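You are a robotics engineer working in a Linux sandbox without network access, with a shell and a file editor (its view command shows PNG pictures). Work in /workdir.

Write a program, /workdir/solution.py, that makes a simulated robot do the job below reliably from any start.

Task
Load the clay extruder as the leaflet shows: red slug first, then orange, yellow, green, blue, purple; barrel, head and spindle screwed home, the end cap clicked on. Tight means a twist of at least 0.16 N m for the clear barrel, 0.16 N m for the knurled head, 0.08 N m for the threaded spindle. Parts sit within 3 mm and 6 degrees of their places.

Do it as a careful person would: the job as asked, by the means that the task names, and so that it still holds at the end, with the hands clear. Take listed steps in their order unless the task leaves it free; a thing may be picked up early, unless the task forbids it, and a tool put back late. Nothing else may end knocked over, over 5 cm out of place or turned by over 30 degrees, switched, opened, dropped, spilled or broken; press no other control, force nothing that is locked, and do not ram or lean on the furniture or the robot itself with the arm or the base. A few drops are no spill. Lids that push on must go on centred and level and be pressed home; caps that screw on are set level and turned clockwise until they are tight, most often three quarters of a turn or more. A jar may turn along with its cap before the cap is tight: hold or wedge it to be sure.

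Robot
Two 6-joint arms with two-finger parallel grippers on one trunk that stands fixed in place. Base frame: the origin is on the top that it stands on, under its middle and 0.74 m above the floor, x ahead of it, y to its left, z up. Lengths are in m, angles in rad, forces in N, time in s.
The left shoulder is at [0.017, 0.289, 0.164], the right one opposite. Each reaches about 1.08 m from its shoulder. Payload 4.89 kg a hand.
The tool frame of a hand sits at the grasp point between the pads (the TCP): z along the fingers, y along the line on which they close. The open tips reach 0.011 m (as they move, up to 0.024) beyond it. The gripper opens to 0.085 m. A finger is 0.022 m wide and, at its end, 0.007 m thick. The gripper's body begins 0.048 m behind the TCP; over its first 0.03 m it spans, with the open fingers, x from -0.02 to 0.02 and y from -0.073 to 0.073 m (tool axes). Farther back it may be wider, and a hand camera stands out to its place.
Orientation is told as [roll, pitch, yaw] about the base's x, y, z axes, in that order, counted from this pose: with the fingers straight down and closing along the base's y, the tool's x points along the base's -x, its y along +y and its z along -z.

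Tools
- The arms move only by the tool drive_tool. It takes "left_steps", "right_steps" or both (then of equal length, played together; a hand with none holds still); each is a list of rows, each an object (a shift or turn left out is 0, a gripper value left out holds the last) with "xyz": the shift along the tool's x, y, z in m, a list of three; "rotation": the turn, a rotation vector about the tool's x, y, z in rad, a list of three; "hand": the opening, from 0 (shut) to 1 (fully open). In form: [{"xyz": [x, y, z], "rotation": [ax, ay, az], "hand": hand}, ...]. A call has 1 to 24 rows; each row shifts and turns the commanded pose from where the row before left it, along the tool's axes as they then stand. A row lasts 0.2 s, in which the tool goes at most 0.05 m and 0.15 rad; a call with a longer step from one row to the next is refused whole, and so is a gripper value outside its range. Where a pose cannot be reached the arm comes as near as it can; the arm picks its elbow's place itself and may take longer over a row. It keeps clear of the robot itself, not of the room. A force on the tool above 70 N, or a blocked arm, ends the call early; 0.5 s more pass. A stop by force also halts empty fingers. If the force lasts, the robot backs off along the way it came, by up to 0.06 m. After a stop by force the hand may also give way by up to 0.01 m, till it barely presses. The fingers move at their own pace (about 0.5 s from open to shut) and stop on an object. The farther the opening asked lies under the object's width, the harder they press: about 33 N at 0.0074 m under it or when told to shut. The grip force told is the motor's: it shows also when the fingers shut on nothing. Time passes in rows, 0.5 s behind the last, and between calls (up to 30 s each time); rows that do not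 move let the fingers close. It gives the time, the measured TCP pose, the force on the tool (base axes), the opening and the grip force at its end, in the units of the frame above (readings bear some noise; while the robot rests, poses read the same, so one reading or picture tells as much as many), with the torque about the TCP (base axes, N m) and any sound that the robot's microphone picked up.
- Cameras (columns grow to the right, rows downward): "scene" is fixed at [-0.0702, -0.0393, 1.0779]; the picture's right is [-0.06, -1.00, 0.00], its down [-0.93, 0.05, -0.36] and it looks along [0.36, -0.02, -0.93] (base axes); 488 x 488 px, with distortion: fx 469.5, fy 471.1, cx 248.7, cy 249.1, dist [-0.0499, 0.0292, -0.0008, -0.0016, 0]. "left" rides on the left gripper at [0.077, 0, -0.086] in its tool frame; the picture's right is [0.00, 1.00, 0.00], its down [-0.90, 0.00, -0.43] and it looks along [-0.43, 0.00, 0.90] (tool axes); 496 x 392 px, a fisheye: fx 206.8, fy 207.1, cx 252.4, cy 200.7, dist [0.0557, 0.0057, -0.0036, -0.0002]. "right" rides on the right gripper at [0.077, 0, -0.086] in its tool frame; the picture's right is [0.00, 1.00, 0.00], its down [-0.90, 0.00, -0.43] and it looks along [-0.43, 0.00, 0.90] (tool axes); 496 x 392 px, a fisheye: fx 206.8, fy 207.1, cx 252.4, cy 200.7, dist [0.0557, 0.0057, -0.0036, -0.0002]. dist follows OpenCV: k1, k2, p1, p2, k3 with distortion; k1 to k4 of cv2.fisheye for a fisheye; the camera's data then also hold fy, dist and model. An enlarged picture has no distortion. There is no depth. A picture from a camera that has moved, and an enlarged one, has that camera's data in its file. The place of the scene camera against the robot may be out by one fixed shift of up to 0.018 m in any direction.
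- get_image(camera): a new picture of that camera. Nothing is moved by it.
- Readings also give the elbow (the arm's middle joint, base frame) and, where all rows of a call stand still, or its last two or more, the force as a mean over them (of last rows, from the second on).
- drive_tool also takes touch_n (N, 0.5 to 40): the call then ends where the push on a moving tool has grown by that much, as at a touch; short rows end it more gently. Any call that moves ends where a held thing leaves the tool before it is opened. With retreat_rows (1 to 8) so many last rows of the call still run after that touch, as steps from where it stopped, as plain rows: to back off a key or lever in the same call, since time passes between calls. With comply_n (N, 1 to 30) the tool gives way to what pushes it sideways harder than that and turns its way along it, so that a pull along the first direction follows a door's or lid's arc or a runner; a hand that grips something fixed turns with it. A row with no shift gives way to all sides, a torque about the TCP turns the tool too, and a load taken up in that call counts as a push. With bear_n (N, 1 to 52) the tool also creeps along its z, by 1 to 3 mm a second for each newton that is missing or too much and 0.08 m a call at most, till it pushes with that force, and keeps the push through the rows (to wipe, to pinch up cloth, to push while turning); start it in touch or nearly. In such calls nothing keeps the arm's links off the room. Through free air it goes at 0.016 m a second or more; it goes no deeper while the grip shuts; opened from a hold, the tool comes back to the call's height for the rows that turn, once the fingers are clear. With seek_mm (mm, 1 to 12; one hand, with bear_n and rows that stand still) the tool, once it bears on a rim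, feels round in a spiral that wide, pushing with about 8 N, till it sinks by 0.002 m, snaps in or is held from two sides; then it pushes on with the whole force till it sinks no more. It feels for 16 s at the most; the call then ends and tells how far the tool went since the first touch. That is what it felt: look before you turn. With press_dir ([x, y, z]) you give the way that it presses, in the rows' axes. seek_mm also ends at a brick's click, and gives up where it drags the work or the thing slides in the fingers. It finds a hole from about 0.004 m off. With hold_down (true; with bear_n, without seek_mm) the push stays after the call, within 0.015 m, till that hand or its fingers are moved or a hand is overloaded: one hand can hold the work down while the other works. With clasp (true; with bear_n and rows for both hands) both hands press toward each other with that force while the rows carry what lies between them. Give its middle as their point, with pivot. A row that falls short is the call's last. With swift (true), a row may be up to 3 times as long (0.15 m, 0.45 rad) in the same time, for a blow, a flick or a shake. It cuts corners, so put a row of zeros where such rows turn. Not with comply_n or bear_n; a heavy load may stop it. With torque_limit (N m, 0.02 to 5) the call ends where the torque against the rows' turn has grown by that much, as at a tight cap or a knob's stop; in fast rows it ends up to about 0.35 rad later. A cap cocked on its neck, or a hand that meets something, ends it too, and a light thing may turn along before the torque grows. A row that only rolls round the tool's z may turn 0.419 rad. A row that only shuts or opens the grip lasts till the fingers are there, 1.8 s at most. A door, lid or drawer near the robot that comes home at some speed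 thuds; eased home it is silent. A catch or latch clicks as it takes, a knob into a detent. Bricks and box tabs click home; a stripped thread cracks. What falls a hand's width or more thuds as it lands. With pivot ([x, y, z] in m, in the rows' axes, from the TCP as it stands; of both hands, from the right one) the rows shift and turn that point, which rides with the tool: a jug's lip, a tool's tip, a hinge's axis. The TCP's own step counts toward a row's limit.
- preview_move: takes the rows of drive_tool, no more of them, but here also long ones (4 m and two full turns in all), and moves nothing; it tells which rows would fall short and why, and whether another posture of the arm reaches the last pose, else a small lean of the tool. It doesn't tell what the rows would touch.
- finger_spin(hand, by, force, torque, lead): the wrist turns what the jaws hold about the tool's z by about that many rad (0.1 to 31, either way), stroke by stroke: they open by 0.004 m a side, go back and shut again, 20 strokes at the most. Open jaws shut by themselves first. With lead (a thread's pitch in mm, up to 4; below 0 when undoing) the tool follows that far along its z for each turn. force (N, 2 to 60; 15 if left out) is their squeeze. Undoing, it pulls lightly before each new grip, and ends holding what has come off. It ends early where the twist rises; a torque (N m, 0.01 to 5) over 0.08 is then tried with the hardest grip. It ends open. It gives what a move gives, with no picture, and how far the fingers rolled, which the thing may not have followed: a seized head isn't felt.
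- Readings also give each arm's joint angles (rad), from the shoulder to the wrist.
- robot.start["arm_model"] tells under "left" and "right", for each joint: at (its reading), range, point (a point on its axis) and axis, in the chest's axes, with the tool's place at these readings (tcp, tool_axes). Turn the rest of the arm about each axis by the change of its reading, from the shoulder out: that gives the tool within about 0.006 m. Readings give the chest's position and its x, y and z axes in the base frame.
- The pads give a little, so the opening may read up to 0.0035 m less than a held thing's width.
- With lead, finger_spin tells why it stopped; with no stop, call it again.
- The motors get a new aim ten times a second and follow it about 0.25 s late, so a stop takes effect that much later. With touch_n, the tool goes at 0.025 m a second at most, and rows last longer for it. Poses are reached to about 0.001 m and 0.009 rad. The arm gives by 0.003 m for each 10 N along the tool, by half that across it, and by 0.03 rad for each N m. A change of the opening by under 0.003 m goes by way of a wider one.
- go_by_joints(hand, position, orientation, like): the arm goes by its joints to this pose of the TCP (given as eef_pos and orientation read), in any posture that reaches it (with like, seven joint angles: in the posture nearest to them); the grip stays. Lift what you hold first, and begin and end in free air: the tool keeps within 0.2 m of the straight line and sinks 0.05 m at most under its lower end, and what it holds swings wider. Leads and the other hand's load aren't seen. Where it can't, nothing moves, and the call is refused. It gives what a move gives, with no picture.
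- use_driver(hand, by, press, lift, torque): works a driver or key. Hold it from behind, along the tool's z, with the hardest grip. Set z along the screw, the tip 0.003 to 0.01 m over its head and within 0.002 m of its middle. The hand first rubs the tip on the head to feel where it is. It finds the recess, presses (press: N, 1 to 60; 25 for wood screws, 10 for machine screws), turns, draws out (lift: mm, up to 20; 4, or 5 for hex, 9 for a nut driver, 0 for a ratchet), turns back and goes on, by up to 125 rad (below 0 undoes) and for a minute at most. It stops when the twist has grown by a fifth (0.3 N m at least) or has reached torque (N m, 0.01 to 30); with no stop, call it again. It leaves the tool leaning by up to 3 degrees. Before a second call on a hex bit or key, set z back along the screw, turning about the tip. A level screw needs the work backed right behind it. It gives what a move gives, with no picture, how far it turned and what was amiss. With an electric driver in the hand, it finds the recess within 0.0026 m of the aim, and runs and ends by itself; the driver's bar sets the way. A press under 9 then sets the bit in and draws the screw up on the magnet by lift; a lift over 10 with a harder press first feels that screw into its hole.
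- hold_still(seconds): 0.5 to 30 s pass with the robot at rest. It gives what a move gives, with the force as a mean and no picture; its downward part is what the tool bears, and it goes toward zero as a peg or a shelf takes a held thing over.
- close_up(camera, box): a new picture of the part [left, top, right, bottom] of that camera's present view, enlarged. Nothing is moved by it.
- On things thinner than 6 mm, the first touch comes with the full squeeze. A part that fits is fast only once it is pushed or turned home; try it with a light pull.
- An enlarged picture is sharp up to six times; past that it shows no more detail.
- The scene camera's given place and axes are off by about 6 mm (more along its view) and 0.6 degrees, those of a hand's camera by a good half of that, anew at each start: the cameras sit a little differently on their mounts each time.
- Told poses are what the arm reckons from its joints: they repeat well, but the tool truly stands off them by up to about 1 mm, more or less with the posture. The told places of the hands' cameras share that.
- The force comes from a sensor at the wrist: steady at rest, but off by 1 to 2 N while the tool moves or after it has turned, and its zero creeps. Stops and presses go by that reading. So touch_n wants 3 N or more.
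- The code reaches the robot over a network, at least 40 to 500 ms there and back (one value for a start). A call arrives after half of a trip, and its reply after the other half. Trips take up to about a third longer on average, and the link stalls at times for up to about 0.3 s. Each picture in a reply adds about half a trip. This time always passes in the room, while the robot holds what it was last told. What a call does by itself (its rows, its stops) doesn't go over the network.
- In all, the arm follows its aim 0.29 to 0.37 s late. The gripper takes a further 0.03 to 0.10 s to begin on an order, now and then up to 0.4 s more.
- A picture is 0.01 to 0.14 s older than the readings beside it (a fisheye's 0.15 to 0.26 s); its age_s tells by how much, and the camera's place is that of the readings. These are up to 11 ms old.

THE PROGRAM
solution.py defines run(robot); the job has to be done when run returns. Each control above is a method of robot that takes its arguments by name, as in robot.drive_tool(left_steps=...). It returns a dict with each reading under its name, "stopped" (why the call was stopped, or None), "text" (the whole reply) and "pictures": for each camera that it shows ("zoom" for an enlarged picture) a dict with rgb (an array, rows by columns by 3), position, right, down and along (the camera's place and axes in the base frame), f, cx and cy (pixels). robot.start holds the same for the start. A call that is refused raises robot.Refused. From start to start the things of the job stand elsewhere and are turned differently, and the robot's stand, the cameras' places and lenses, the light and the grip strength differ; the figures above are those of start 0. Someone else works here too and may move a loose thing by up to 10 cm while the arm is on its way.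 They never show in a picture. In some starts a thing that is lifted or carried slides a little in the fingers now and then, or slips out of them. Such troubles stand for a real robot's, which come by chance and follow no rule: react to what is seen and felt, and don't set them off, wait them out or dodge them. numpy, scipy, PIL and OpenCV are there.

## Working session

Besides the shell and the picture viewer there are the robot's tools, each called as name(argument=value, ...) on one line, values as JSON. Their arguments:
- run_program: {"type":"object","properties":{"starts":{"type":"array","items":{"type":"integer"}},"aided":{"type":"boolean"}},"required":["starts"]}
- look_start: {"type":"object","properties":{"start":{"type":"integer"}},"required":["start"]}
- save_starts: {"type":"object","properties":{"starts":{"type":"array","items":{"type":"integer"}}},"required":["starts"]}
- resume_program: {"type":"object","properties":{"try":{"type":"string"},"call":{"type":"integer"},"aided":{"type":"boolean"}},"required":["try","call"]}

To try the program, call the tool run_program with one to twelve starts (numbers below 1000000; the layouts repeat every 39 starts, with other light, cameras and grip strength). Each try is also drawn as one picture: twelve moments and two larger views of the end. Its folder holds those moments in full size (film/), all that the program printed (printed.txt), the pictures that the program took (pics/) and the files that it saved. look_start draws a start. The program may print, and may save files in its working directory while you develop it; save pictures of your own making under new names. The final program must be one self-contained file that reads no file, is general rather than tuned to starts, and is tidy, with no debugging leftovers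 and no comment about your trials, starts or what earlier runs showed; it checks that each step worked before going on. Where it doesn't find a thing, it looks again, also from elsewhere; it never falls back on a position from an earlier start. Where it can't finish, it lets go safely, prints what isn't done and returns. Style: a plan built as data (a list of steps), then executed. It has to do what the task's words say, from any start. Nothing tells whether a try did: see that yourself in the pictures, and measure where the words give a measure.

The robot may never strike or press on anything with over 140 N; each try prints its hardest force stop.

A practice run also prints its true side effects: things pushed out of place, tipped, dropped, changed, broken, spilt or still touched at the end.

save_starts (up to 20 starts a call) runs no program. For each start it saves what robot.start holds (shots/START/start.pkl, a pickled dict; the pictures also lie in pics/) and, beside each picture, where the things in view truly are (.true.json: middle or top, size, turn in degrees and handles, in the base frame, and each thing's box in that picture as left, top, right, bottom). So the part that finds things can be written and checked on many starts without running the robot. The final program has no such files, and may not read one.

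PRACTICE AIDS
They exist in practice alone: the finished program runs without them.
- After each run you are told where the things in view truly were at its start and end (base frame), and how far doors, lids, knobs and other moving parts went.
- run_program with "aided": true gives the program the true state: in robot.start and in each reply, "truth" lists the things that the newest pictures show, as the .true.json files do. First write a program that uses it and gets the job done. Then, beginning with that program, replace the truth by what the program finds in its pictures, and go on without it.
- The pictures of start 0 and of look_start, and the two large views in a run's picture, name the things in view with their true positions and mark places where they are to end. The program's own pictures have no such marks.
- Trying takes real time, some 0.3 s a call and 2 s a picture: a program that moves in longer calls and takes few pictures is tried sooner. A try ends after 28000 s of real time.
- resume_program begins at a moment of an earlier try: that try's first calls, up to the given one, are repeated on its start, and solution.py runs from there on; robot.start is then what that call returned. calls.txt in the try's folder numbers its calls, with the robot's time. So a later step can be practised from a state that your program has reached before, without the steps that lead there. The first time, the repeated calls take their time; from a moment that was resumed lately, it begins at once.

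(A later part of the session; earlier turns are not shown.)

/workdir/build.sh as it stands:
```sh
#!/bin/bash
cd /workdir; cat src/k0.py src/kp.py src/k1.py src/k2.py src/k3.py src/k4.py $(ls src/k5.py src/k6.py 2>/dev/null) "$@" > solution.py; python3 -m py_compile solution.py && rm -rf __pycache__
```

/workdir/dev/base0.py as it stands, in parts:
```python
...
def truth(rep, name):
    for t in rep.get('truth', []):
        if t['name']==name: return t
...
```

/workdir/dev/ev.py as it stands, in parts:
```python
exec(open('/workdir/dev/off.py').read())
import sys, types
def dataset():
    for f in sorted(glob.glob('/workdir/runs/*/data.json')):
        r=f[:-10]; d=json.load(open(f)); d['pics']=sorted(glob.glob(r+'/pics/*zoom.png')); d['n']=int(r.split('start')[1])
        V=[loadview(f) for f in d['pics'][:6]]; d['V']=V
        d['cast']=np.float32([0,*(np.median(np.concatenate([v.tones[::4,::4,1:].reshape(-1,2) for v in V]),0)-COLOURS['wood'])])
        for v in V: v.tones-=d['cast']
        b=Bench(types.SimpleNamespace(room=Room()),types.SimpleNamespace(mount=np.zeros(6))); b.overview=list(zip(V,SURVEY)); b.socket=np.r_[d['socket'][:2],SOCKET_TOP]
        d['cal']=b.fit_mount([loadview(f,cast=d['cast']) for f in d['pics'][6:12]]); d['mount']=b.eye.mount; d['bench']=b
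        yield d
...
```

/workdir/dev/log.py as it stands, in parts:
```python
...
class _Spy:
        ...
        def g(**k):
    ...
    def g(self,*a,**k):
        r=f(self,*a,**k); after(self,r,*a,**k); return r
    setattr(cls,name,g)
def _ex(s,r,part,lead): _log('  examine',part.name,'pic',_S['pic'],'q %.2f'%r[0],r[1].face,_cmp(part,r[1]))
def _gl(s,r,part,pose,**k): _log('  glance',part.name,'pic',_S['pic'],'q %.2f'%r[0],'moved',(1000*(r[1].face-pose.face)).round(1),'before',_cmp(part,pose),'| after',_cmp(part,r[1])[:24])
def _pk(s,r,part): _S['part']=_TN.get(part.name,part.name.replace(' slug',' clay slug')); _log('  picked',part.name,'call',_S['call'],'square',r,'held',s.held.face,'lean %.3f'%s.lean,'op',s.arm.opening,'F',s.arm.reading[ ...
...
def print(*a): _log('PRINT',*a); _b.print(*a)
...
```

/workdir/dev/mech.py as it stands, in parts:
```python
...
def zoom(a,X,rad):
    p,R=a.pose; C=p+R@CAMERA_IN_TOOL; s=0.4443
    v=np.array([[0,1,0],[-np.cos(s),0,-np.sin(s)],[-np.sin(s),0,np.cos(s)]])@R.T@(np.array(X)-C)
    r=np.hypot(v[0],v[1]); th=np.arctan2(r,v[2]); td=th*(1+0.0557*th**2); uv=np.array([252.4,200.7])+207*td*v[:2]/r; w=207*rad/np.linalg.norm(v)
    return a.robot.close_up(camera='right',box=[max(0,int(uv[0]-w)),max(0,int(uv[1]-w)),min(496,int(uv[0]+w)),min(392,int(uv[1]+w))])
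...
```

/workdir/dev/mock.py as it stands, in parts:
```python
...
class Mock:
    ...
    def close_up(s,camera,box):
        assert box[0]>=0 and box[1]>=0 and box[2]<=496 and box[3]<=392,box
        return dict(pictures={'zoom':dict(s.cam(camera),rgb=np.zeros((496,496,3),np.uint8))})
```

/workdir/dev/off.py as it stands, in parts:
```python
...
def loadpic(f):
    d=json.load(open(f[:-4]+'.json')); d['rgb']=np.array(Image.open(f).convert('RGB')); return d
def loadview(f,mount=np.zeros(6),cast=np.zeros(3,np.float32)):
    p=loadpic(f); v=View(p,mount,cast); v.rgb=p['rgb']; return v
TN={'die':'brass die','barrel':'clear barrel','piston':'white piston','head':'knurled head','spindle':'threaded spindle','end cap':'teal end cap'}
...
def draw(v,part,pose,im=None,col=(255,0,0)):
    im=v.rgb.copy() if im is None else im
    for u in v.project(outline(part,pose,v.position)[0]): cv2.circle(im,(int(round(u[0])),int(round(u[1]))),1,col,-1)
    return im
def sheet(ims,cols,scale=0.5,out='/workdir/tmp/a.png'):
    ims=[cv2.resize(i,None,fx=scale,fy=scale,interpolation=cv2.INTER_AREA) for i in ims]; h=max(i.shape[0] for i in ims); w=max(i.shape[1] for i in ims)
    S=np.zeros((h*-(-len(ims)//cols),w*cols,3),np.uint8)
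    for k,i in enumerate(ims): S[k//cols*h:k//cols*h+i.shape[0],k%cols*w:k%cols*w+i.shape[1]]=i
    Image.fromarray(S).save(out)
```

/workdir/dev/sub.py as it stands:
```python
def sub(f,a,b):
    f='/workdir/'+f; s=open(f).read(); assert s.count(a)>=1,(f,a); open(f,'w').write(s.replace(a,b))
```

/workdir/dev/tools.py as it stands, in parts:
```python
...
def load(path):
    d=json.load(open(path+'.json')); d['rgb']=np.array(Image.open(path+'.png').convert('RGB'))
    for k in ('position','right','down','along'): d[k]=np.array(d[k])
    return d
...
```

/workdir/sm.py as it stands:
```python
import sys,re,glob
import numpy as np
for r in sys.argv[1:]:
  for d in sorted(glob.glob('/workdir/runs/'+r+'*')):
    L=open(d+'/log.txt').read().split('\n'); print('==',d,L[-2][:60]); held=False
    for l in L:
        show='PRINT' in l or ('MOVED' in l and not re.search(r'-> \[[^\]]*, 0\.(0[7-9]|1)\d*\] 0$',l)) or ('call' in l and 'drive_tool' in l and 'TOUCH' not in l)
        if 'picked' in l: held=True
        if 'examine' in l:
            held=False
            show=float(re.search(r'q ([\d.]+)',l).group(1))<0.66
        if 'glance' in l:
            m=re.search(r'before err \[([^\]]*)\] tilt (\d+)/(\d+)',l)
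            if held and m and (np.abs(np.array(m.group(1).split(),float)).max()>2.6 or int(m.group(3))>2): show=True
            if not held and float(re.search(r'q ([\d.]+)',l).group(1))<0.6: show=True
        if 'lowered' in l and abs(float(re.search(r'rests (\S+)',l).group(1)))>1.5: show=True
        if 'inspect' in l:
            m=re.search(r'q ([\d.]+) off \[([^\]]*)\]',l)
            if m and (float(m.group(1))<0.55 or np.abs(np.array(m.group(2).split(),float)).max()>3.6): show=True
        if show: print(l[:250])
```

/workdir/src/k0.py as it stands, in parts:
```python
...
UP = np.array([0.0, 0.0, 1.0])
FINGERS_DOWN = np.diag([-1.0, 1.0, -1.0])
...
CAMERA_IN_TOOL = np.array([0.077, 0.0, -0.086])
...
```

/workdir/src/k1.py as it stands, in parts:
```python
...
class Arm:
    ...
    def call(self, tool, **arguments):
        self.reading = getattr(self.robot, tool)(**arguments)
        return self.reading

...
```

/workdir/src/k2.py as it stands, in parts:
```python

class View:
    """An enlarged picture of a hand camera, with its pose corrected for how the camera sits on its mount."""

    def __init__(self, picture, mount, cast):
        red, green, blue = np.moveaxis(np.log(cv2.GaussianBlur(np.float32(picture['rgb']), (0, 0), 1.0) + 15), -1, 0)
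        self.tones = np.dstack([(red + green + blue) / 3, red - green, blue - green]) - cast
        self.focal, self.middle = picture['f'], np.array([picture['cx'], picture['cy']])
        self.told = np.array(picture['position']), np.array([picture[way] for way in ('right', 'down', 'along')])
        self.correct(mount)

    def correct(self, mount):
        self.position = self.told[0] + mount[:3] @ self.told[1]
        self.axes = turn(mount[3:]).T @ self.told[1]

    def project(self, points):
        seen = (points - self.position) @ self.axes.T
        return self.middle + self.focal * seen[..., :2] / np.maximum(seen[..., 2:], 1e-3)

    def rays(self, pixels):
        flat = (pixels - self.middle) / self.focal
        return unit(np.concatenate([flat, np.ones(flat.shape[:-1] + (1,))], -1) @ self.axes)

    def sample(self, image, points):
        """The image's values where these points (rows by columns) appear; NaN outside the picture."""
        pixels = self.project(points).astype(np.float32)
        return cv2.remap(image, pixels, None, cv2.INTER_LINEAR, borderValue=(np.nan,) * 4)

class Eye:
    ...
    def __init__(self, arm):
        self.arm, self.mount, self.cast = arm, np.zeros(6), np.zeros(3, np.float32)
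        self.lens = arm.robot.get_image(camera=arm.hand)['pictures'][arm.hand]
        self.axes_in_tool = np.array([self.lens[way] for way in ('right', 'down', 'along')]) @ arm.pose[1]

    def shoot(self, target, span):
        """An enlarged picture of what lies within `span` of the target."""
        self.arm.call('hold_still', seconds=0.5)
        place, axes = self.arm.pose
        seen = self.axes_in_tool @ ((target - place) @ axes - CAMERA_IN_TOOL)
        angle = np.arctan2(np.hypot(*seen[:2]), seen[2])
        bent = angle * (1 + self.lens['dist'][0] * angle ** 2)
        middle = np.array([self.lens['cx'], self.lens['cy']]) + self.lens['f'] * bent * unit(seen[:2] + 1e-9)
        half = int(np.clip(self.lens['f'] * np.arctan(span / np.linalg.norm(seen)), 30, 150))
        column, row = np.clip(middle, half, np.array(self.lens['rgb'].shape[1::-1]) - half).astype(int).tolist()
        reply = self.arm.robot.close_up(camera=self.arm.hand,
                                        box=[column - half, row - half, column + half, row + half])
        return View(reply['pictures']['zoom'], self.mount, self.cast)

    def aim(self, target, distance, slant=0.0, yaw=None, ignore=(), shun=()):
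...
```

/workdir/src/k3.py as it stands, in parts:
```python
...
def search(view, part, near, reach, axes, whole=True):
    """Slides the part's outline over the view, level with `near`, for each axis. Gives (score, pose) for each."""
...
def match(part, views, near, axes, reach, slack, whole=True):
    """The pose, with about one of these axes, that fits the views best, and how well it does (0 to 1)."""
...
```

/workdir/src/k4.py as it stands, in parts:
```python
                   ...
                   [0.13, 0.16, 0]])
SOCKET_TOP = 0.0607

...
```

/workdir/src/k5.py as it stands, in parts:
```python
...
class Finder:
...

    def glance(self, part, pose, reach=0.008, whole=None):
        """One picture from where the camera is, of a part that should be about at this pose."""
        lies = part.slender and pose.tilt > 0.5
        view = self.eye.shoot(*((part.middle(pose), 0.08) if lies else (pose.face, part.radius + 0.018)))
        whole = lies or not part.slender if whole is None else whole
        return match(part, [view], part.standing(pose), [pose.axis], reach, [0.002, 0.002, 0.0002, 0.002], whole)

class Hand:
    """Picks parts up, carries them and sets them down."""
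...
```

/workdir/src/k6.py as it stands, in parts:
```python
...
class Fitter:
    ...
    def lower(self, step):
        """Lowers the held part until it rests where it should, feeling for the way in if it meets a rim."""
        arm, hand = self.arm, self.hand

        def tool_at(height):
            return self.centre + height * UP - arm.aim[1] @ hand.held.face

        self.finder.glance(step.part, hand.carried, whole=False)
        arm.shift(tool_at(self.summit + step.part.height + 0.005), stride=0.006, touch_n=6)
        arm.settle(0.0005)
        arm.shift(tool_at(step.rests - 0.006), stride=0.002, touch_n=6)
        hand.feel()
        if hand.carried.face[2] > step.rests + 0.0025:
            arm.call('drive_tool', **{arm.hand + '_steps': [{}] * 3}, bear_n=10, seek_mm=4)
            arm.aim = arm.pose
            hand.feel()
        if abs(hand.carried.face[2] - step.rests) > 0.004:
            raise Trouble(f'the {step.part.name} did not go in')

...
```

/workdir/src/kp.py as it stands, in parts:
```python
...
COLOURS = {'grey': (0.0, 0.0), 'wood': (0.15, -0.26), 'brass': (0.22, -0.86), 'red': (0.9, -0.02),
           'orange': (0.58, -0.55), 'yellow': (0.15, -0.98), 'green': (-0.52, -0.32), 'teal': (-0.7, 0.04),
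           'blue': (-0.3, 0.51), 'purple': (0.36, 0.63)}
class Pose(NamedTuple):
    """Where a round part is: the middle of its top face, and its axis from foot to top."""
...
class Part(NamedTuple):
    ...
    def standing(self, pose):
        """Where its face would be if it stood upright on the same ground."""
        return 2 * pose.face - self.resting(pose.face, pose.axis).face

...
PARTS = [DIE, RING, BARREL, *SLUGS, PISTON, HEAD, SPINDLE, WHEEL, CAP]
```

View /workdir/tmp/a.png

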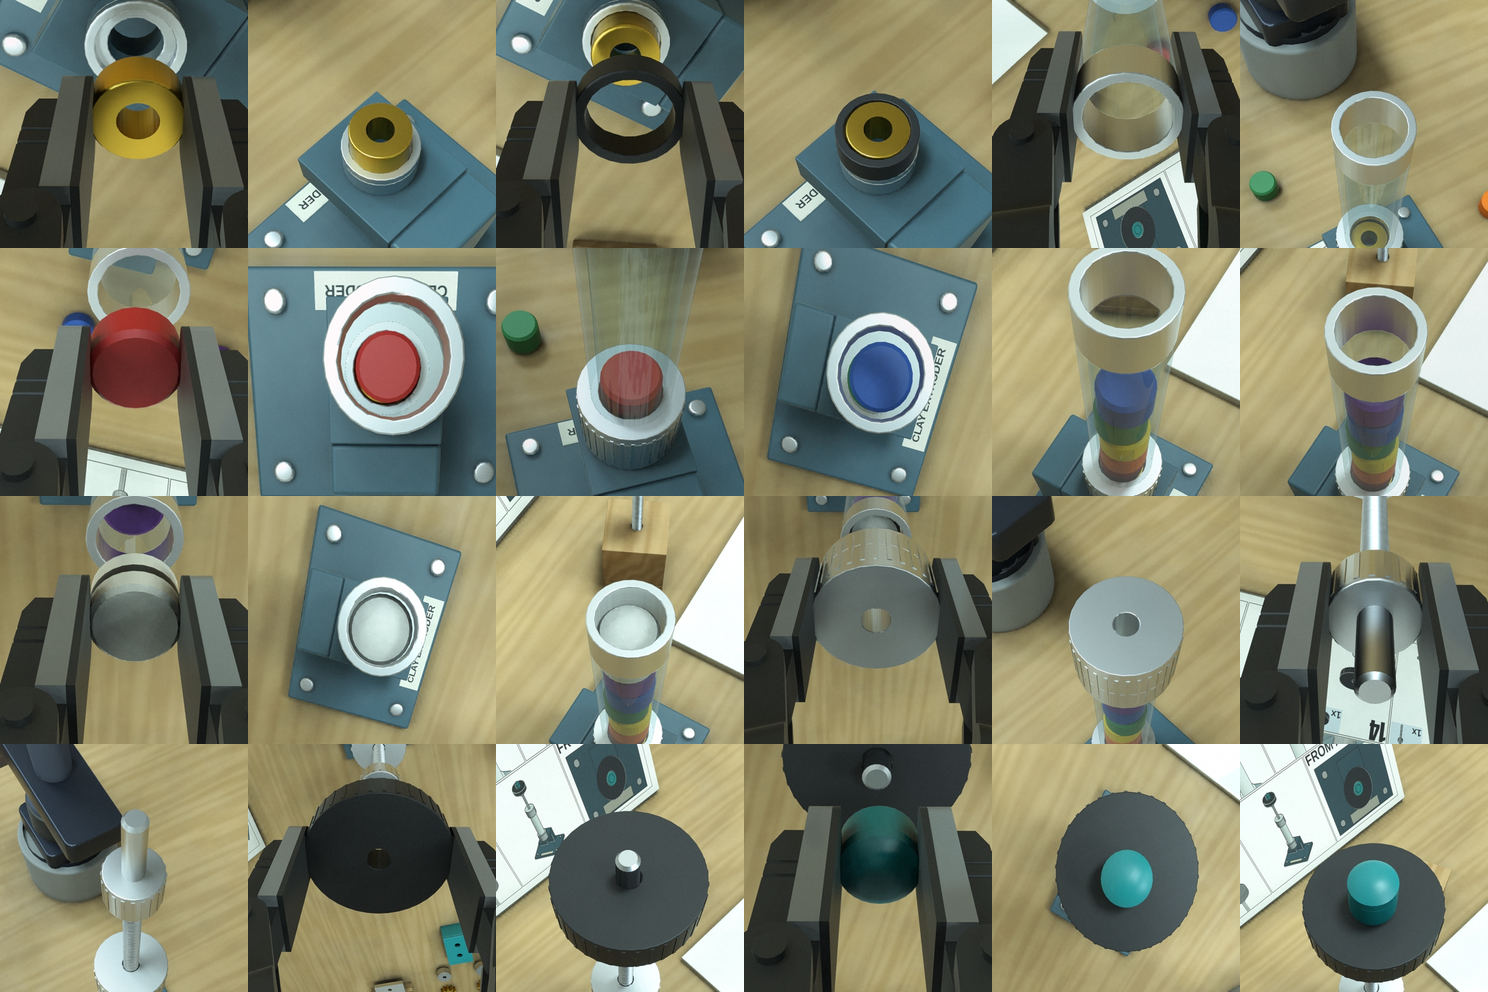

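```bash
cd /workdir && grep -E "prepared|inspect|lowered|picked|finger_spin|glance" runs/024_start3/log.txt | cut -c1-175 | sed 's/ tilt [0-9]*\/[0-9]* z \[[^]]*\]//' | sed -n '1p;8,200p'
```

```text
 101.9 prepared [ 0.3114 -0.0992  0.0607] [-0.0013  0.0001  0.0021 -0.0031 -0.0007  0.0051] {'yellow slug': [0.33, -0.14], 'purple slug': [0.42, -0.36], 'piston': [0.32, 0.09]
 208.5   glance die pic 29 q 0.91 moved [-0.4 -0.1 -0. ] before err [ 1.3  0.1 -0.5] | after err [ 0.9 -0.  -0.5] til
 216.3   picked die call 130 square True held [ 0.0002 -0.      0.0176] lean -0.003 op 0.0216 F [-0.8, 0.0, -0.2]
 220.1   glance die pic 30 q 0.82 moved [ 0.3 -0.2 -0. ] before err [ 0.6  0.1 -0.1] | after err [ 0.9 -0.1 -0.1] til
 225.6   lowered call 137 face-rests 1.6 xy [-0.3 -0. ]
 235.1   inspect die pic 32 q 0.89 off [ 0.5  0.  -1.9] err [ 1.   0.8 -2.4] [0.311, -0.1, 0.065]
 247.2   glance seal ring pic 35 q 0.83 moved [-0.1 -0.7  0. ] before err [1.1 0.1 0. ] | after err [ 1.  -0.6  0. ] til
 256.5   picked seal ring call 161 square True held [ 0.0001 -0.      0.0183] lean -0.003 op 0.0276 F [-0.6, -0.2, 0.0]
 262.6   glance seal ring pic 36 q 0.79 moved [-0.1 -0.4  0. ] before err [ 0.3 -0.  -0.1] | after err [ 0.2 -0.4 -0.1] til
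 268.9   lowered call 170 face-rests 0.0 xy [-0.4 -0.2]
 278.5   inspect seal ring pic 38 q 0.76 off [ 0.6  0.  -2.5] err [ 1.1  0.8 -2.5] [0.311, -0.1, 0.066]
 289.0   glance barrel pic 41 q 0.90 moved [-0.4 -0.2  0.1] before err [ 1.1  0.5 -0.5] | after err [ 0.8  0.3 -0.4] til
 297.7   picked barrel call 193 square True held [ 0.0005 -0.     -0.0042] lean -0.001 op 0.0288 F [0.0, 0.0, -0.4]
 301.6   glance barrel pic 42 q 0.85 moved [-0.1  0.2  0.1] before err [ 0.5  0.4 -0.4] | after err [ 0.4  0.6 -0.3] til
 308.0   lowered call 201 face-rests 0.3 xy [-0.5 -0.3]
 371.5    call 202 finger_spin [ 0.3098 -0.0999  0.1594] F [6.1, 4.9, -4.0] op 0.0444 fingers rolled: 18.326 | strokes: 7
 394.1    call 203 finger_spin [ 0.3101 -0.0995  0.1595] F [-1.9, -1.7, 1.7] op 0.0441 fingers rolled: 0.681 | strokes: 2 | stopped: the twist at the wrist rose to the torque 
 404.5   inspect barrel pic 44 q 0.89 off [-0.4  0.1 -0.5] err [ 1.5  0.6 -1. ] [0.31, -0.1, 0.108]
 415.5   glance red slug pic 47 q 0.94 moved [-0.2 -0.2  0. ] before err [1.7 0.4 0. ] | after err [1.4 0.2 0. ] tilt 0
 422.3   picked red slug call 225 square True held [-0.0001 -0.      0.0181] lean -0.003 op 0.0213 F [-0.1, 0.1, -0.5]
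 426.8   glance red slug pic 48 q 0.70 moved [1.1 0.2 0. ] before err [-0.3  0.2 -0.2] | after err [ 0.8  0.3 -0.2] til
 437.2   lowered call 232 face-rests 0.0 xy [-1.7 -1.6]
 446.6   inspect red slug pic 50 q 0.91 off [ 0.6 -0.7 -2.1] err [ 1.   0.1 -2.1] [0.311, -0.1, 0.076]
 457.7   glance orange slug pic 53 q 0.87 moved [ 0.1 -0.4  0. ] before err [1.4 0.3 0. ] | after err [ 1.4 -0.   0. ] til
 466.4   picked orange slug call 256 square True held [-0.0001  0.      0.0179] lean 0.002 op 0.0213 F [-0.1, 0.2, -0.8]
 471.0   glance orange slug pic 54 q 0.60 moved [1.6 1.4 0. ] before err [-0.3 -1.5  0.5] | after err [ 1.4 -0.1  0.5] til
 484.8   lowered call 266 face-rests 0.1 xy [-1.6 -2.3]
 494.2   inspect orange slug pic 56 q 0.87 off [-0.8 -0.4 -2.4] err [ 1.7  0.3 -2.4] [0.309, -0.1, 0.088]
 504.8   glance yellow slug pic 59 q 0.92 moved [-0.3 -0.   0. ] before err [1.3 0.8 0. ] | after err [1.  0.8 0. ] tilt 0
 512.7   picked yellow slug call 289 square True held [0.0002 0.     0.018 ] lean 0.002 op 0.0213 F [0.2, 0.0, -0.4]
 517.2   glance yellow slug pic 60 q 0.65 moved [ 1.3 -0.9  0. ] before err [0.  1.2 0.1] | after err [1.3 0.2 0.1] tilt 0
 530.8   lowered call 299 face-rests -0.1 xy [-2.4 -0.5]
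 540.4   inspect yellow slug pic 62 q 0.88 off [-0.1  0.5 -2. ] err [ 1.4  0.1 -2. ] [0.31, -0.099, 0.1]
 550.7   glance green slug pic 65 q 0.91 moved [-0.2 -0.   0. ] before err [1.2 0.6 0. ] | after err [1.  0.6 0. ] tilt 0
 557.5   picked green slug call 321 square True held [-0.0005 -0.      0.0183] lean 0.003 op 0.0213 F [-0.4, -0.1, -0.3]
 562.2   glance green slug pic 66 q 0.70 moved [ 0.7 -0.4  0. ] before err [0.4 0.1 0.2] | after err [ 1.1 -0.4  0.2] til
 573.1   lowered call 328 face-rests -0.4 xy [-1.8 -1.1]
 582.7   inspect green slug pic 68 q 0.88 off [-0.1 -0.4 -1.7] err [ 1.3  0.3 -1.7] [0.31, -0.1, 0.112]
 593.3   glance blue slug pic 71 q 0.93 moved [ 0.  -0.6  0. ] before err [1.7 0.8 0. ] | after err [1.8 0.2 0. ] tilt 0
 602.9   picked blue slug call 353 square True held [-0.      0.      0.0183] lean 0.000 op 0.0213 F [-0.4, 0.8, -0.5]
 607.7   glance blue slug pic 72 q 0.69 moved [1.8 0.5 0. ] before err [-0.8  0.   0.6] | after err [0.9 0.5 0.6] tilt 0
 621.2   lowered call 363 face-rests -0.5 xy [-1.7 -2.4]
 630.9   inspect blue slug pic 74 q 0.73 off [ 0.2 -0.2 -2.1] err [ 1.6  0.4 -2.1] [0.31, -0.1, 0.124]
 646.0   glance purple slug pic 77 q 0.95 moved [-0.4 -0.2  0. ] before err [1.4 1.2 0. ] | after err [1. 1. 0.] tilt 0/0 
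 655.7   picked purple slug call 390 square True held [-0.0005 -0.      0.0188] lean 0.003 op 0.0213 F [-0.1, 0.2, -0.5]
 660.6   glance purple slug pic 78 q 0.69 moved [ 1.8 -1.   0. ] before err [-0.5  1.2 -0.4] | after err [ 1.2  0.3 -0.4] til
 672.6   lowered call 398 face-rests -0.8 xy [-2.  -0.4]
 682.4   inspect purple slug pic 80 q 0.58 off [-0.1 -0.2 -1.8] err [ 1.3  0.5 -1.8] [0.31, -0.1, 0.136]
 693.0   glance piston pic 83 q 0.83 moved [-0.  -0.2 -0. ] before err [1.3 0.1 0. ] | after err [ 1.2 -0.1 -0. ] til
 700.8   picked piston call 421 square True held [-0.      0.      0.0188] lean 0.000 op 0.0216 F [0.0, -0.4, -0.7]
 705.3   glance piston pic 84 q 0.53 moved [ 2.6 -2.4  0. ] before err [ 0.5 -0.1  0. ] | after err [ 3.1 -2.5  0. ] til
 714.0   lowered call 428 face-rests 0.1 xy [-1.3 -0.2]
 723.5   inspect piston pic 86 q 0.78 off [-0.1  0.6 -1.8] err [ 1.   0.9 -1.8] [0.31, -0.099, 0.15]
 734.5   glance head pic 89 q 0.91 moved [ 0.2 -0.7  0.1] before err [1.  0.6 0. ] | after err [ 1.2 -0.1  0.1] til
 744.9   picked head call 453 square True held [0.0002 0.     0.006 ] lean 0.000 op 0.0387 F [0.3, -0.4, -0.7]
 749.7   glance head pic 90 q 0.78 moved [1.3 0.9 0. ] before err [ 0.2 -1.3 -0.5] | after err [ 1.5 -0.4 -0.5] til
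 760.0   lowered call 461 face-rests -0.5 xy [-1.3 -0.2]
 834.3    call 462 finger_spin [ 0.3102 -0.0999  0.1816] F [6.4, 4.8, -4.6] op 0.0579 fingers rolled: 18.413 | strokes: 8 | stopped: the twist at the wrist rose to the torque 
 843.8   inspect head pic 92 q 0.79 off [ 0.3 -0.4 -1.3] err [ 1.7  0.4 -1.3] [0.31, -0.1, 0.164]
 854.7   glance spindle pic 95 q 0.65 moved [-0.7  0.1 -0. ] before err [ 1.5  1.  -0.5] | after err [ 0.8  1.1 -0.5] til
 862.8   picked spindle call 485 square True held [-0.0007  0.      0.0137] lean 0.004 op 0.0219 F [-0.3, 0.2, -0.6]
 867.7   glance spindle pic 96 q 0.53 moved [ 0.6  0.8 -0. ] before err [ 0.1  0.1 -0.6] | after err [ 0.7  0.9 -0.6] til
 871.7   lowered call 491 face-rests 0.1 xy [-0.9 -0.4]
 934.6    call 492 finger_spin [ 0.3101 -0.1     0.2586] F [3.4, 2.7, -2.6] op 0.0327 fingers rolled: 17.453 | strokes: 7
 957.6    call 493 finger_spin [ 0.3101 -0.1     0.2581] F [1.5, 1.1, -1.2] op 0.0327 fingers rolled: 1.414 | strokes: 3 | stopped: the twist at the wrist rose to the torque a
 966.8   inspect spindle pic 98 q 0.70 off [ 0.3  0.1 -2.4] err [ 1.7 -0.  -1.8] [0.31, -0.1, 0.213]
 978.5   glance hand wheel pic 101 q 0.72 moved [-0.2  0.8 -0.1] before err [1.6 0.1 0. ] | after err [ 1.3  0.9 -0.1] til
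 986.1   picked hand wheel call 515 square True held [-0.0001  0.      0.0125] lean -0.002 op 0.0528 F [0.1, -0.2, -0.7]
 992.0   glance hand wheel pic 102 q 0.59 moved [ 1.4  0.9 -0.1] before err [-1.   0.6 -0. ] | after err [ 0.4  1.5 -0.1] til
1005.5   lowered call 522 face-rests -0.5 xy [-1.7 -1.9]
1015.0   inspect hand wheel pic 104 q 0.75 off [-0.5 -0.4 -2.5] err [ 1.   0.4 -2.5] [0.31, -0.1, 0.25]
1026.1   glance end cap pic 107 q 0.79 moved [-0.4  0.8 -0. ] before err [ 1.7  0.3 -0.5] | after err [ 1.3  1.1 -0.5] til
1034.8   picked end cap call 546 square True held [-0.     -0.      0.0144] lean 0.002 op 0.018 F [-0.1, -0.3, -0.7]
1040.0   glance end cap pic 108 q 0.61 moved [ 1.1  1.1 -0. ] before err [-0.7  0.4 -0.1] | after err [ 0.5  1.5 -0.1] til
1053.4   lowered call 556 face-rests 0.2 xy [-2.4 -1. ]
1064.4   inspect end cap pic 110 q 0.81 off [ 0.1 -0.1 -2.6] err [ 1.5  0.6 -3.1] [0.31, -0.1, 0.264]
```

```bash
cd /workdir && cat > dev/lg.py <<'E'
exec(open('/workdir/dev/off.py').read())
import re,sys
BY={p.name:p for p in PARTS}
def nums(s): return np.array(s.replace(',',' ').split(),float)
class Run:
    def __init__(s,d):
        s.d=d; s.L=open(d+'/log.txt').read().split('\n'); s.pics=[None,None]+sorted(glob.glob(d+'/pics/*zoom.png'),key=lambda f:int(f.split('/')[-1].split('_')[0]))
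        l=[l for l in s.L if 'prepared' in l][0]; g=re.findall(r'\[([^\]]*)\]',l); s.socket=nums(g[0]); s.mount=nums(g[1])
        V=[loadview(f) for f in s.pics[2:8]]
        s.cast=np.float32([0,*(np.median(np.concatenate([v.tones[::4,::4,1:].reshape(-1,2) for v in V]),0)-COLOURS['wood'])])
    def view(s,k): return loadview(s.pics[k],s.mount,s.cast)
    def tool(s,k):
        p=loadpic(s.pics[k]); A=np.array([p[w] for w in ('right','down','along')]); a=0.4443
        T=np.array([[0,1,0],[-np.cos(a),0,-np.sin(a)],[-np.sin(a),0,np.cos(a)]]); R=A.T@T
        return np.array(p['position'])-R@CAMERA_IN_TOOL,R
E
cat > tmp/c.py <<'E'
exec(open('dev/lg.py').read())
for d in ('runs/024_start0','runs/024_start3'):
    r=Run(d); held=False
    for l in r.L:
        if 'picked' in l: held=True
        if 'examine' in l: held=False
        m=re.search(r'glance (.*) pic (\d+) q (\S+) moved \[([^\]]*)\] before err \[([^\]]*)\]',l)
        if m:
            p,R=r.tool(int(m.group(2))); yaw=np.degrees(np.arctan2(-R[1,0],-R[0,0]))
            if held: print('   hand yaw %4d'%yaw,'moved(tool)',(nums(m.group(4))@R)[:2].round(1),'before',nums(m.group(5))[:2],'before(tool)',(nums(m.group(5))@R)[:2].round(1))
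            else: print('%-12s yaw %4d'%(m.group(1),yaw),'moved(tool)',(nums(m.group(4))@R)[:2].round(1),end='')
E
python3 tmp/c.py
```

```text
yellow slug  yaw  104 moved(tool) [-0.2  0.1]end cap      yaw   14 moved(tool) [ 1. -0.]die          yaw  -44 moved(tool) [ 0.9 -0.4]   hand yaw  -60 moved(tool) [0.2 0.4] before [ 0.4 -0.6] before(tool) [-0.7  0. ]
seal ring    yaw  -60 moved(tool) [ 0.5 -0.1]   hand yaw  -60 moved(tool) [ 0.7 -0.5] before [ 0.3 -0.2] before(tool) [-0.3  0.2]
barrel       yaw  -29 moved(tool) [ 0.8 -0.2]   hand yaw  -45 moved(tool) [ 0.4 -0.4] before [ 0.1 -0.3] before(tool) [-0.3 -0.1]
red slug     yaw    0 moved(tool) [ 0.5 -0.1]   hand yaw   14 moved(tool) [ 0.4 -1.8] before [0.4 0.2] before(tool) [-0.4  0.1]
orange slug  yaw    0 moved(tool) [ 0.9 -0. ]   hand yaw  -15 moved(tool) [-0.1 -1. ] before [0.2 0.7] before(tool) [-0.   0.7]
yellow slug  yaw   44 moved(tool) [ 0.7 -0.1]   hand yaw   89 moved(tool) [ 1.4 -1.3] before [ 0.2 -0.5] before(tool) [ 0.5 -0.2]
green slug   yaw  149 moved(tool) [ 0.4 -0. ]   hand yaw  135 moved(tool) [0.7 0.3] before [ 1.7 -1.2] before(tool) [ 2.1 -0.4]
blue slug    yaw   75 moved(tool) [ 0.6 -0.1]   hand yaw   89 moved(tool) [ 0.9 -1.2] before [-0.2 -1.1] before(tool) [1.1 0.2]
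purple slug  yaw   89 moved(tool) [ 0.5 -0.1]   hand yaw   89 moved(tool) [ 0.5 -0.9] before [-0.1 -1.8] before(tool) [1.8 0.1]
piston       yaw  104 moved(tool) [ 0.4 -0.1]   hand yaw   90 moved(tool) [ 3.6 -3.2] before [ 0.4 -1.8] before(tool) [ 1.8 -0.4]
head         yaw  105 moved(tool) [ 1.1 -0.2]   hand yaw   89 moved(tool) [-0.2 -1.1] before [-0.4 -1.9] before(tool) [1.9 0.4]
spindle      yaw  -15 moved(tool) [ 0.9 -0.1]   hand yaw   14 moved(tool) [ 0.9 -2.2] before [0.1 0.5] before(tool) [-0.2  0.5]
hand wheel   yaw    0 moved(tool) [ 0.5 -0.3]   hand yaw   74 moved(tool) [ 2.7 -1.6] before [-0.6  1.2] before(tool) [-1.   0.9]
end cap      yaw  119 moved(tool) [ 1.4 -0.1]end cap      yaw  104 moved(tool) [ 0.8 -0.1]end cap      yaw  104 moved(tool) [1.3 0. ]   hand yaw  104 moved(tool) [ 0.1 -1.1] before [ 0.7 -2.6] before(tool) [ 2.7 -0. ]
yellow slug  yaw   89 moved(tool) [0.6 0.3]green slug   yaw -119 moved(tool) [0.9 0. ]end cap      yaw   29 moved(tool) [1.  0.2]die          yaw   74 moved(tool) [0.2 0.4]   hand yaw   45 moved(tool) [-0.1 -0.4] before [0.6 0.1] before(tool) [-0.5 -0.4]
seal ring    yaw   74 moved(tool) [ 0.7 -0.1]   hand yaw   44 moved(tool) [ 0.4 -0.2] before [ 0.3 -0. ] before(tool) [-0.2 -0.2]
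barrel       yaw   44 moved(tool) [0.4 0.1]   hand yaw   29 moved(tool) [-0.   0.2] before [0.5 0.4] before(tool) [-0.6  0.1]
red slug     yaw   90 moved(tool) [0.2 0.2]   hand yaw  104 moved(tool) [ 0.1 -1.1] before [-0.3  0.2] before(tool) [-0.3  0.2]
orange slug  yaw  120 moved(tool) [0.4 0.1]   hand yaw  120 moved(tool) [-0.4 -2.1] before [-0.3 -1.5] before(tool) [1.1 1. ]
yellow slug  yaw   75 moved(tool) [0.1 0.3]   hand yaw   75 moved(tool) [ 0.5 -1.5] before [0.  1.2] before(tool) [-1.2  0.3]
green slug   yaw   90 moved(tool) [-0.   0.2]   hand yaw   75 moved(tool) [ 0.2 -0.8] before [0.4 0.1] before(tool) [-0.2 -0.4]
blue slug    yaw  104 moved(tool) [0.6 0.2]   hand yaw   90 moved(tool) [-0.5 -1.8] before [-0.8  0. ] before(tool) [-0.   0.8]
purple slug  yaw   45 moved(tool) [0.4 0.1]   hand yaw   90 moved(tool) [ 1.  -1.8] before [-0.5  1.2] before(tool) [-1.2  0.5]
piston       yaw  119 moved(tool) [0.2 0.1]   hand yaw  104 moved(tool) [ 3.  -1.9] before [ 0.5 -0.1] before(tool) [ 0.2 -0.5]
head         yaw  120 moved(tool) [0.7 0.2]   hand yaw   90 moved(tool) [-0.9 -1.3] before [ 0.2 -1.3] before(tool) [ 1.3 -0.2]
spindle      yaw  -30 moved(tool) [ 0.7 -0.3]   hand yaw  -15 moved(tool) [-0.4  0.9] before [0.1 0.1] before(tool) [-0.1  0.1]
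hand wheel   yaw  -74 moved(tool) [0.8 0. ]   hand yaw  -45 moved(tool) [-0.3  1.6] before [-1.   0.6] before(tool) [ 1.1 -0.3]
end cap      yaw  -60 moved(tool) [0.9 0.1]   hand yaw  -60 moved(tool) [0.4 1.5] before [-0.7  0.4] before(tool) [ 0.7 -0.4]
```

```bash
cd /workdir && sed -n '230,234p' runs/024_start3/calls.txt | cut -c1-200; cat > tmp/c.py <<'E'
exec(open('dev/lg.py').read())
ims=[]
for d in ('runs/024_start3',):
    r=Run(d); held=False
    for l in r.L:
        if 'picked' in l: held=True; H=nums(re.search(r'held \[([^\]]*)\]',l).group(1))
        if 'examine' in l: held=False
        m=re.search(r'glance (.*) pic (\d+) q (\S+) moved \[([^\]]*)\] before err \[([^\]]*)\]',l)
        if m and held:
            k=int(m.group(2)); p,R=r.tool(k); part=BY[m.group(1)]; v=r.view(k)
            pose=Pose(p+R@H,-R[:,2]); out=[]
            for whole in (False,True):
                q,seen=match(part,[v],pose.face,[pose.axis],0.008,[0.002,0.002,0.0002,0.002],whole); out+=['q %.2f'%q,(1000*(seen.face-pose.face)@R).round(1)]
            print('%-12s'%part.name,'cam-derived TCP',p.round(4),*out)
            ims.append(draw(v,part,pose))
sheet(ims,5,0.6)
E
python3 tmp/c.py
```

```text
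230 428.6 s drive_tool
231 430.5 s drive_tool
232 437.2 s drive_tool
233 438.4 s drive_tool
234 439.9 s drive_tool
die          cam-derived TCP [ 0.312 -0.099  0.112] q 0.82 [ 0.6  0.2 -0.1] q 0.84 [ 0.5  0.2 -0.1]
seal ring    cam-derived TCP [ 0.311 -0.099  0.12 ] q 0.71 [ 0.2  0.1 -0. ] q 0.67 [ 0.2  0.1 -0.1]
barrel       cam-derived TCP [ 0.313 -0.099  0.2  ] q 0.86 [ 0.6  0.3 -0.3] q 0.39 [ 0.6  0.3 -0.3]
red slug     cam-derived TCP [ 0.313 -0.099  0.217] q 0.70 [-0.1  0.2 -0.1] q 0.86 [ 0.1  0.2 -0.1]
orange slug  cam-derived TCP [ 0.314 -0.098  0.216] q 0.61 [-0.7  0.2 -0.1] q 0.83 [-0.6  0.1 -0.1]
yellow slug  cam-derived TCP [ 0.313 -0.097  0.216] q 0.66 [ 0.1  0.2 -0. ] q 0.87 [ 0.4  0.2 -0. ]
green slug   cam-derived TCP [ 0.312 -0.099  0.217] q 0.70 [ 0.1  0.2 -0. ] q 0.82 [ 0.2  0.2 -0. ]
blue slug    cam-derived TCP [ 0.313 -0.098  0.218] q 0.71 [-0.3  0.2 -0.1] q 0.87 [-0.3  0.2 -0.1]
purple slug  cam-derived TCP [ 0.312 -0.098  0.217] q 0.70 [ 1.   0.2 -0.1] q 0.87 [ 1.   0.2 -0.1]
piston       cam-derived TCP [ 0.313 -0.098  0.22 ] q 0.42 [ 3.1 -1.9 -0.1] q 0.57 [-0.4  0.2 -0.1]
head         cam-derived TCP [ 0.312 -0.098  0.214] q 0.77 [-0.8  0.1 -0.3] q 0.76 [-0.8  0.1 -0.3]
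spindle      cam-derived TCP [ 0.312 -0.098  0.294] q 0.56 [0.3 0.1 0. ] q 0.30 [0.4 0.4 0. ]
hand wheel   cam-derived TCP [ 0.313 -0.099  0.313] q 0.68 [-0.7  0.1  0.1] q 0.67 [-0.7  0.1  0.1]
end cap      cam-derived TCP [ 0.314 -0.098  0.318] q 0.64 [-0.3  0.1 -0. ] q 0.62 [-0.2  0.1  0. ]
```

View /workdir/tmp/a.png

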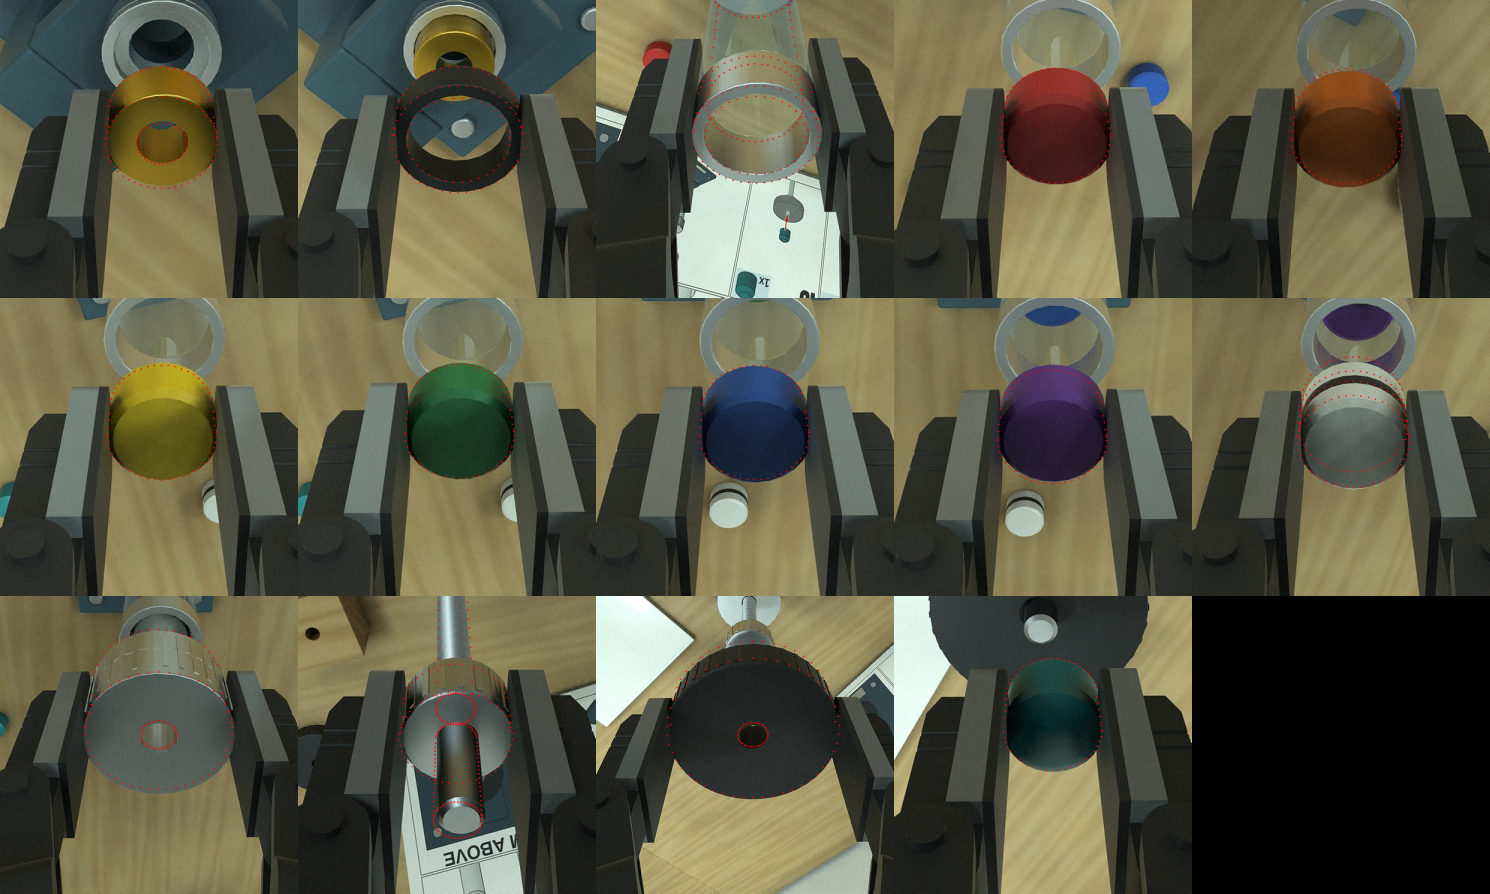

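```bash
cd /workdir && cat > tmp/c.py <<'E'
exec(open('dev/lg.py').read())
for n in (0,3,1,7,8,11):
    s=pickle.load(open(f'shots/{n}/start.pkl','rb'))
    for h in ('right','left'):
        R=Rotation.from_euler('xyz',s[h+'_orientation']).as_matrix()@FINGERS_DOWN; p=np.array(s[h+'_eef_pos']); c=s['pictures'][h]
        print(n,h,((np.array(c['position'])-p)@R*1000).round(2),(np.array([c[w] for w in ('right','down','along')])@R).round(4).ravel(),s[h+'_orientation'])
print(c['position'],open(Run('runs/024_start3').pics[48][:-4]+'.json').read())
E
python3 tmp/c.py; grep -n "call 23[0-2]" runs/024_start3/log.txt | cut -c1-200
```

```text
0 right [ 76.1  -1.3 -84.6] [ 0.     1.    -0.001 -0.903 -0.    -0.43  -0.43   0.001  0.903] [0.0, 0.0, 0.0]
0 left [ 76.67   1.15 -85.75] [-0.001  1.    -0.    -0.903 -0.    -0.43  -0.43  -0.     0.903] [0.0, 0.002, 0.002]
3 right [ 75.5   0.1 -84.6] [ 0.002  1.    -0.002 -0.902  0.001 -0.431 -0.431  0.002  0.902] [0.0, 0.0, 0.0]
3 left [ 77.8    0.66 -85.7 ] [-0.     1.    -0.    -0.902 -0.    -0.431 -0.431  0.     0.902] [0.0, 0.0, 0.002]
1 right [ 75.5   -1.27 -84.1 ] [ 0.002  1.    -0.001 -0.902  0.001 -0.431 -0.431  0.001  0.902] [-0.002, 0.0, 0.0]
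1 left [ 77.2   1.  -85.8] [ 0.002  1.    -0.    -0.903  0.001 -0.43  -0.43   0.001  0.903] [0.0, 0.0, 0.0]
7 right [ 76.3  -1.  -84.9] [-0.001  1.    -0.    -0.902 -0.001 -0.431 -0.431 -0.     0.902] [0.0, 0.0, 0.0]
7 left [ 76.2   0.6 -85.8] [-0.001  1.     0.001 -0.903 -0.    -0.43  -0.43  -0.001  0.903] [0.0, 0.0, 0.0]
8 right [ 76.9   -1.52 -84.6 ] [ 0.     1.     0.    -0.903  0.001 -0.43  -0.43  -0.     0.903] [-0.002, 0.0, 0.002]
8 left [ 75.9    0.58 -85.7 ] [ 0.001  1.     0.001 -0.902  0.001 -0.431 -0.431 -0.     0.902] [-0.002, 0.0, 0.002]
11 right [ 77.67  -0.9  -84.64] [ 0.001  1.    -0.001 -0.902  0.    -0.432 -0.432  0.001  0.902] [0.0, 0.002, 0.0]
11 left [ 76.07   0.1  -86.05] [ 0.001  1.    -0.    -0.902  0.001 -0.432 -0.432  0.001  0.902] [0.0, 0.002, 0.0]
[ 0.483 -0.043  0.416] {"position": [0.3327, -0.1738, 0.3025], "right": [-0.9664, -0.2571, 0.0001], "down": [-0.2317, 0.8711, 0.4329], "along": [-0.1114, 0.4183, -0.9014], "f": 1097.7, "cx": 255.9, "cy": 26.0, "age_s": 0.208}
51: 430.5    call 231 drive_tool [ 0.3114 -0.0998  0.1917] F [-0.9, -0.1, 0.2] op 0.0213 stopped in row 6 : TOUCH; 
52: 437.2    call 232 drive_tool [ 0.3097 -0.1012  0.1871] F [1.5, 2.2, 0.0] op 0.0213 the right tool went since the first touch: [-0.0014, -0.0015, -0.004] | stopped in row 3 : it sank and bears agai
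53: 437.2   lowered call 232 face-rests 0.0 xy [-1.7 -1.6]
```

```bash
cd /workdir
python3 - <<'E'
exec(open('/workdir/dev/sub.py').read())
sub('src/k2.py','''    def __init__(self, picture, mount, cast):''','''    def __init__(self, picture, told, mount, cast):''')
sub('src/k2.py','''        self.told = np.array(picture['position']), np.array([picture[way] for way in ('right', 'down', 'along')])
''','''        self.told = told
''')
sub('src/k2.py','''class View:''','''def camera_axes(picture):
    return np.array([picture[way] for way in ('right', 'down', 'along')])

class View:''')
sub('src/k2.py','''np.array([self.lens[way] for way in ('right', 'down', 'along')]) @ arm.pose[1]''','''camera_axes(self.lens) @ arm.pose[1]''')
sub('src/k2.py','''        reply = self.arm.robot.close_up(camera=self.arm.hand,
                                        box=[column - half, row - half, column + half, row + half])
        return View(reply['pictures']['zoom'], self.mount, self.cast)
''','''        box = [column - half, row - half, column + half, row + half]
        picture = self.arm.robot.close_up(camera=self.arm.hand, box=box)['pictures']['zoom']
        ways = camera_axes(picture)
        return View(picture, (place + ways.T @ self.axes_in_tool @ CAMERA_IN_TOOL, ways), self.mount, self.cast)
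''')
sub('src/k4.py','SOCKET_TOP = 0.0607','SOCKET_TOP = 0.062')
sub('dev/off.py',"def loadview(f,mount=np.zeros(6),cast=np.zeros(3,np.float32)):\n    p=loadpic(f); v=View(p,mount,cast)","def loadview(f,mount=np.zeros(6),cast=np.zeros(3,np.float32),pos=None):\n    p=loadpic(f); v=View(p,(np.array(p['position'])+0.0014*UP if pos is None else np.array(pos),camera_axes(p)),mount,cast)")
sub('dev/lg.py',"return loadview(s.pics[k],s.mount,s.cast)","return loadview(s.pics[k],s.mount,s.cast,s.meta.get(k,{}).get('pos'))")
sub('dev/lg.py',"        V=[loadview(f) for","        s.meta={m['k']:m for m in map(json.loads,open(d+'/meta.txt'))} if glob.glob(d+'/meta.txt') else {}\n        V=[loadview(f) for")
sub('src/k5.py','''    def glance(self, part, pose, reach=0.008, whole=None):''','''    def glance(self, part, pose, reach=0.008):''')
sub('src/k5.py','''        whole = lies or not part.slender if whole is None else whole
        return match(part, [view], part.standing(pose), [pose.axis], reach, [0.002, 0.002, 0.0002, 0.002], whole)
''','''        return match(part, [view], part.standing(pose), [pose.axis], reach, [0.002, 0.002, 0.0002, 0.002],
                     lies or not part.slender)
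''')
sub('src/k6.py','''        self.finder.glance(step.part, hand.carried, whole=False)
''','''        arm.call('hold_still', seconds=0.5)
        self.finder.glance(step.part, hand.carried)
''')
sub('dev/log.py',"def _ex(","_M=open('meta.txt','w')\ndef _sh(s,v,*a): _M.write(_json.dumps(dict(k=_S['pic'],pos=v.told[0].tolist(),tcp=s.arm.pose[0].tolist(),R=s.arm.pose[1].tolist(),truth=_S['fresh']))+'\\n'); _M.flush()\n_wrap(Eye,'shoot',_sh)\ndef _ex(")
sub('dev/log.py',"'moved',(1000*(r[1].face-pose.face)).round(1)","'moved',(1000*(r[1].face-pose.face)@s.bench.arm.pose[1]).round(1)")
E
./build.sh dev/log.py
```

```text
(no output)
```

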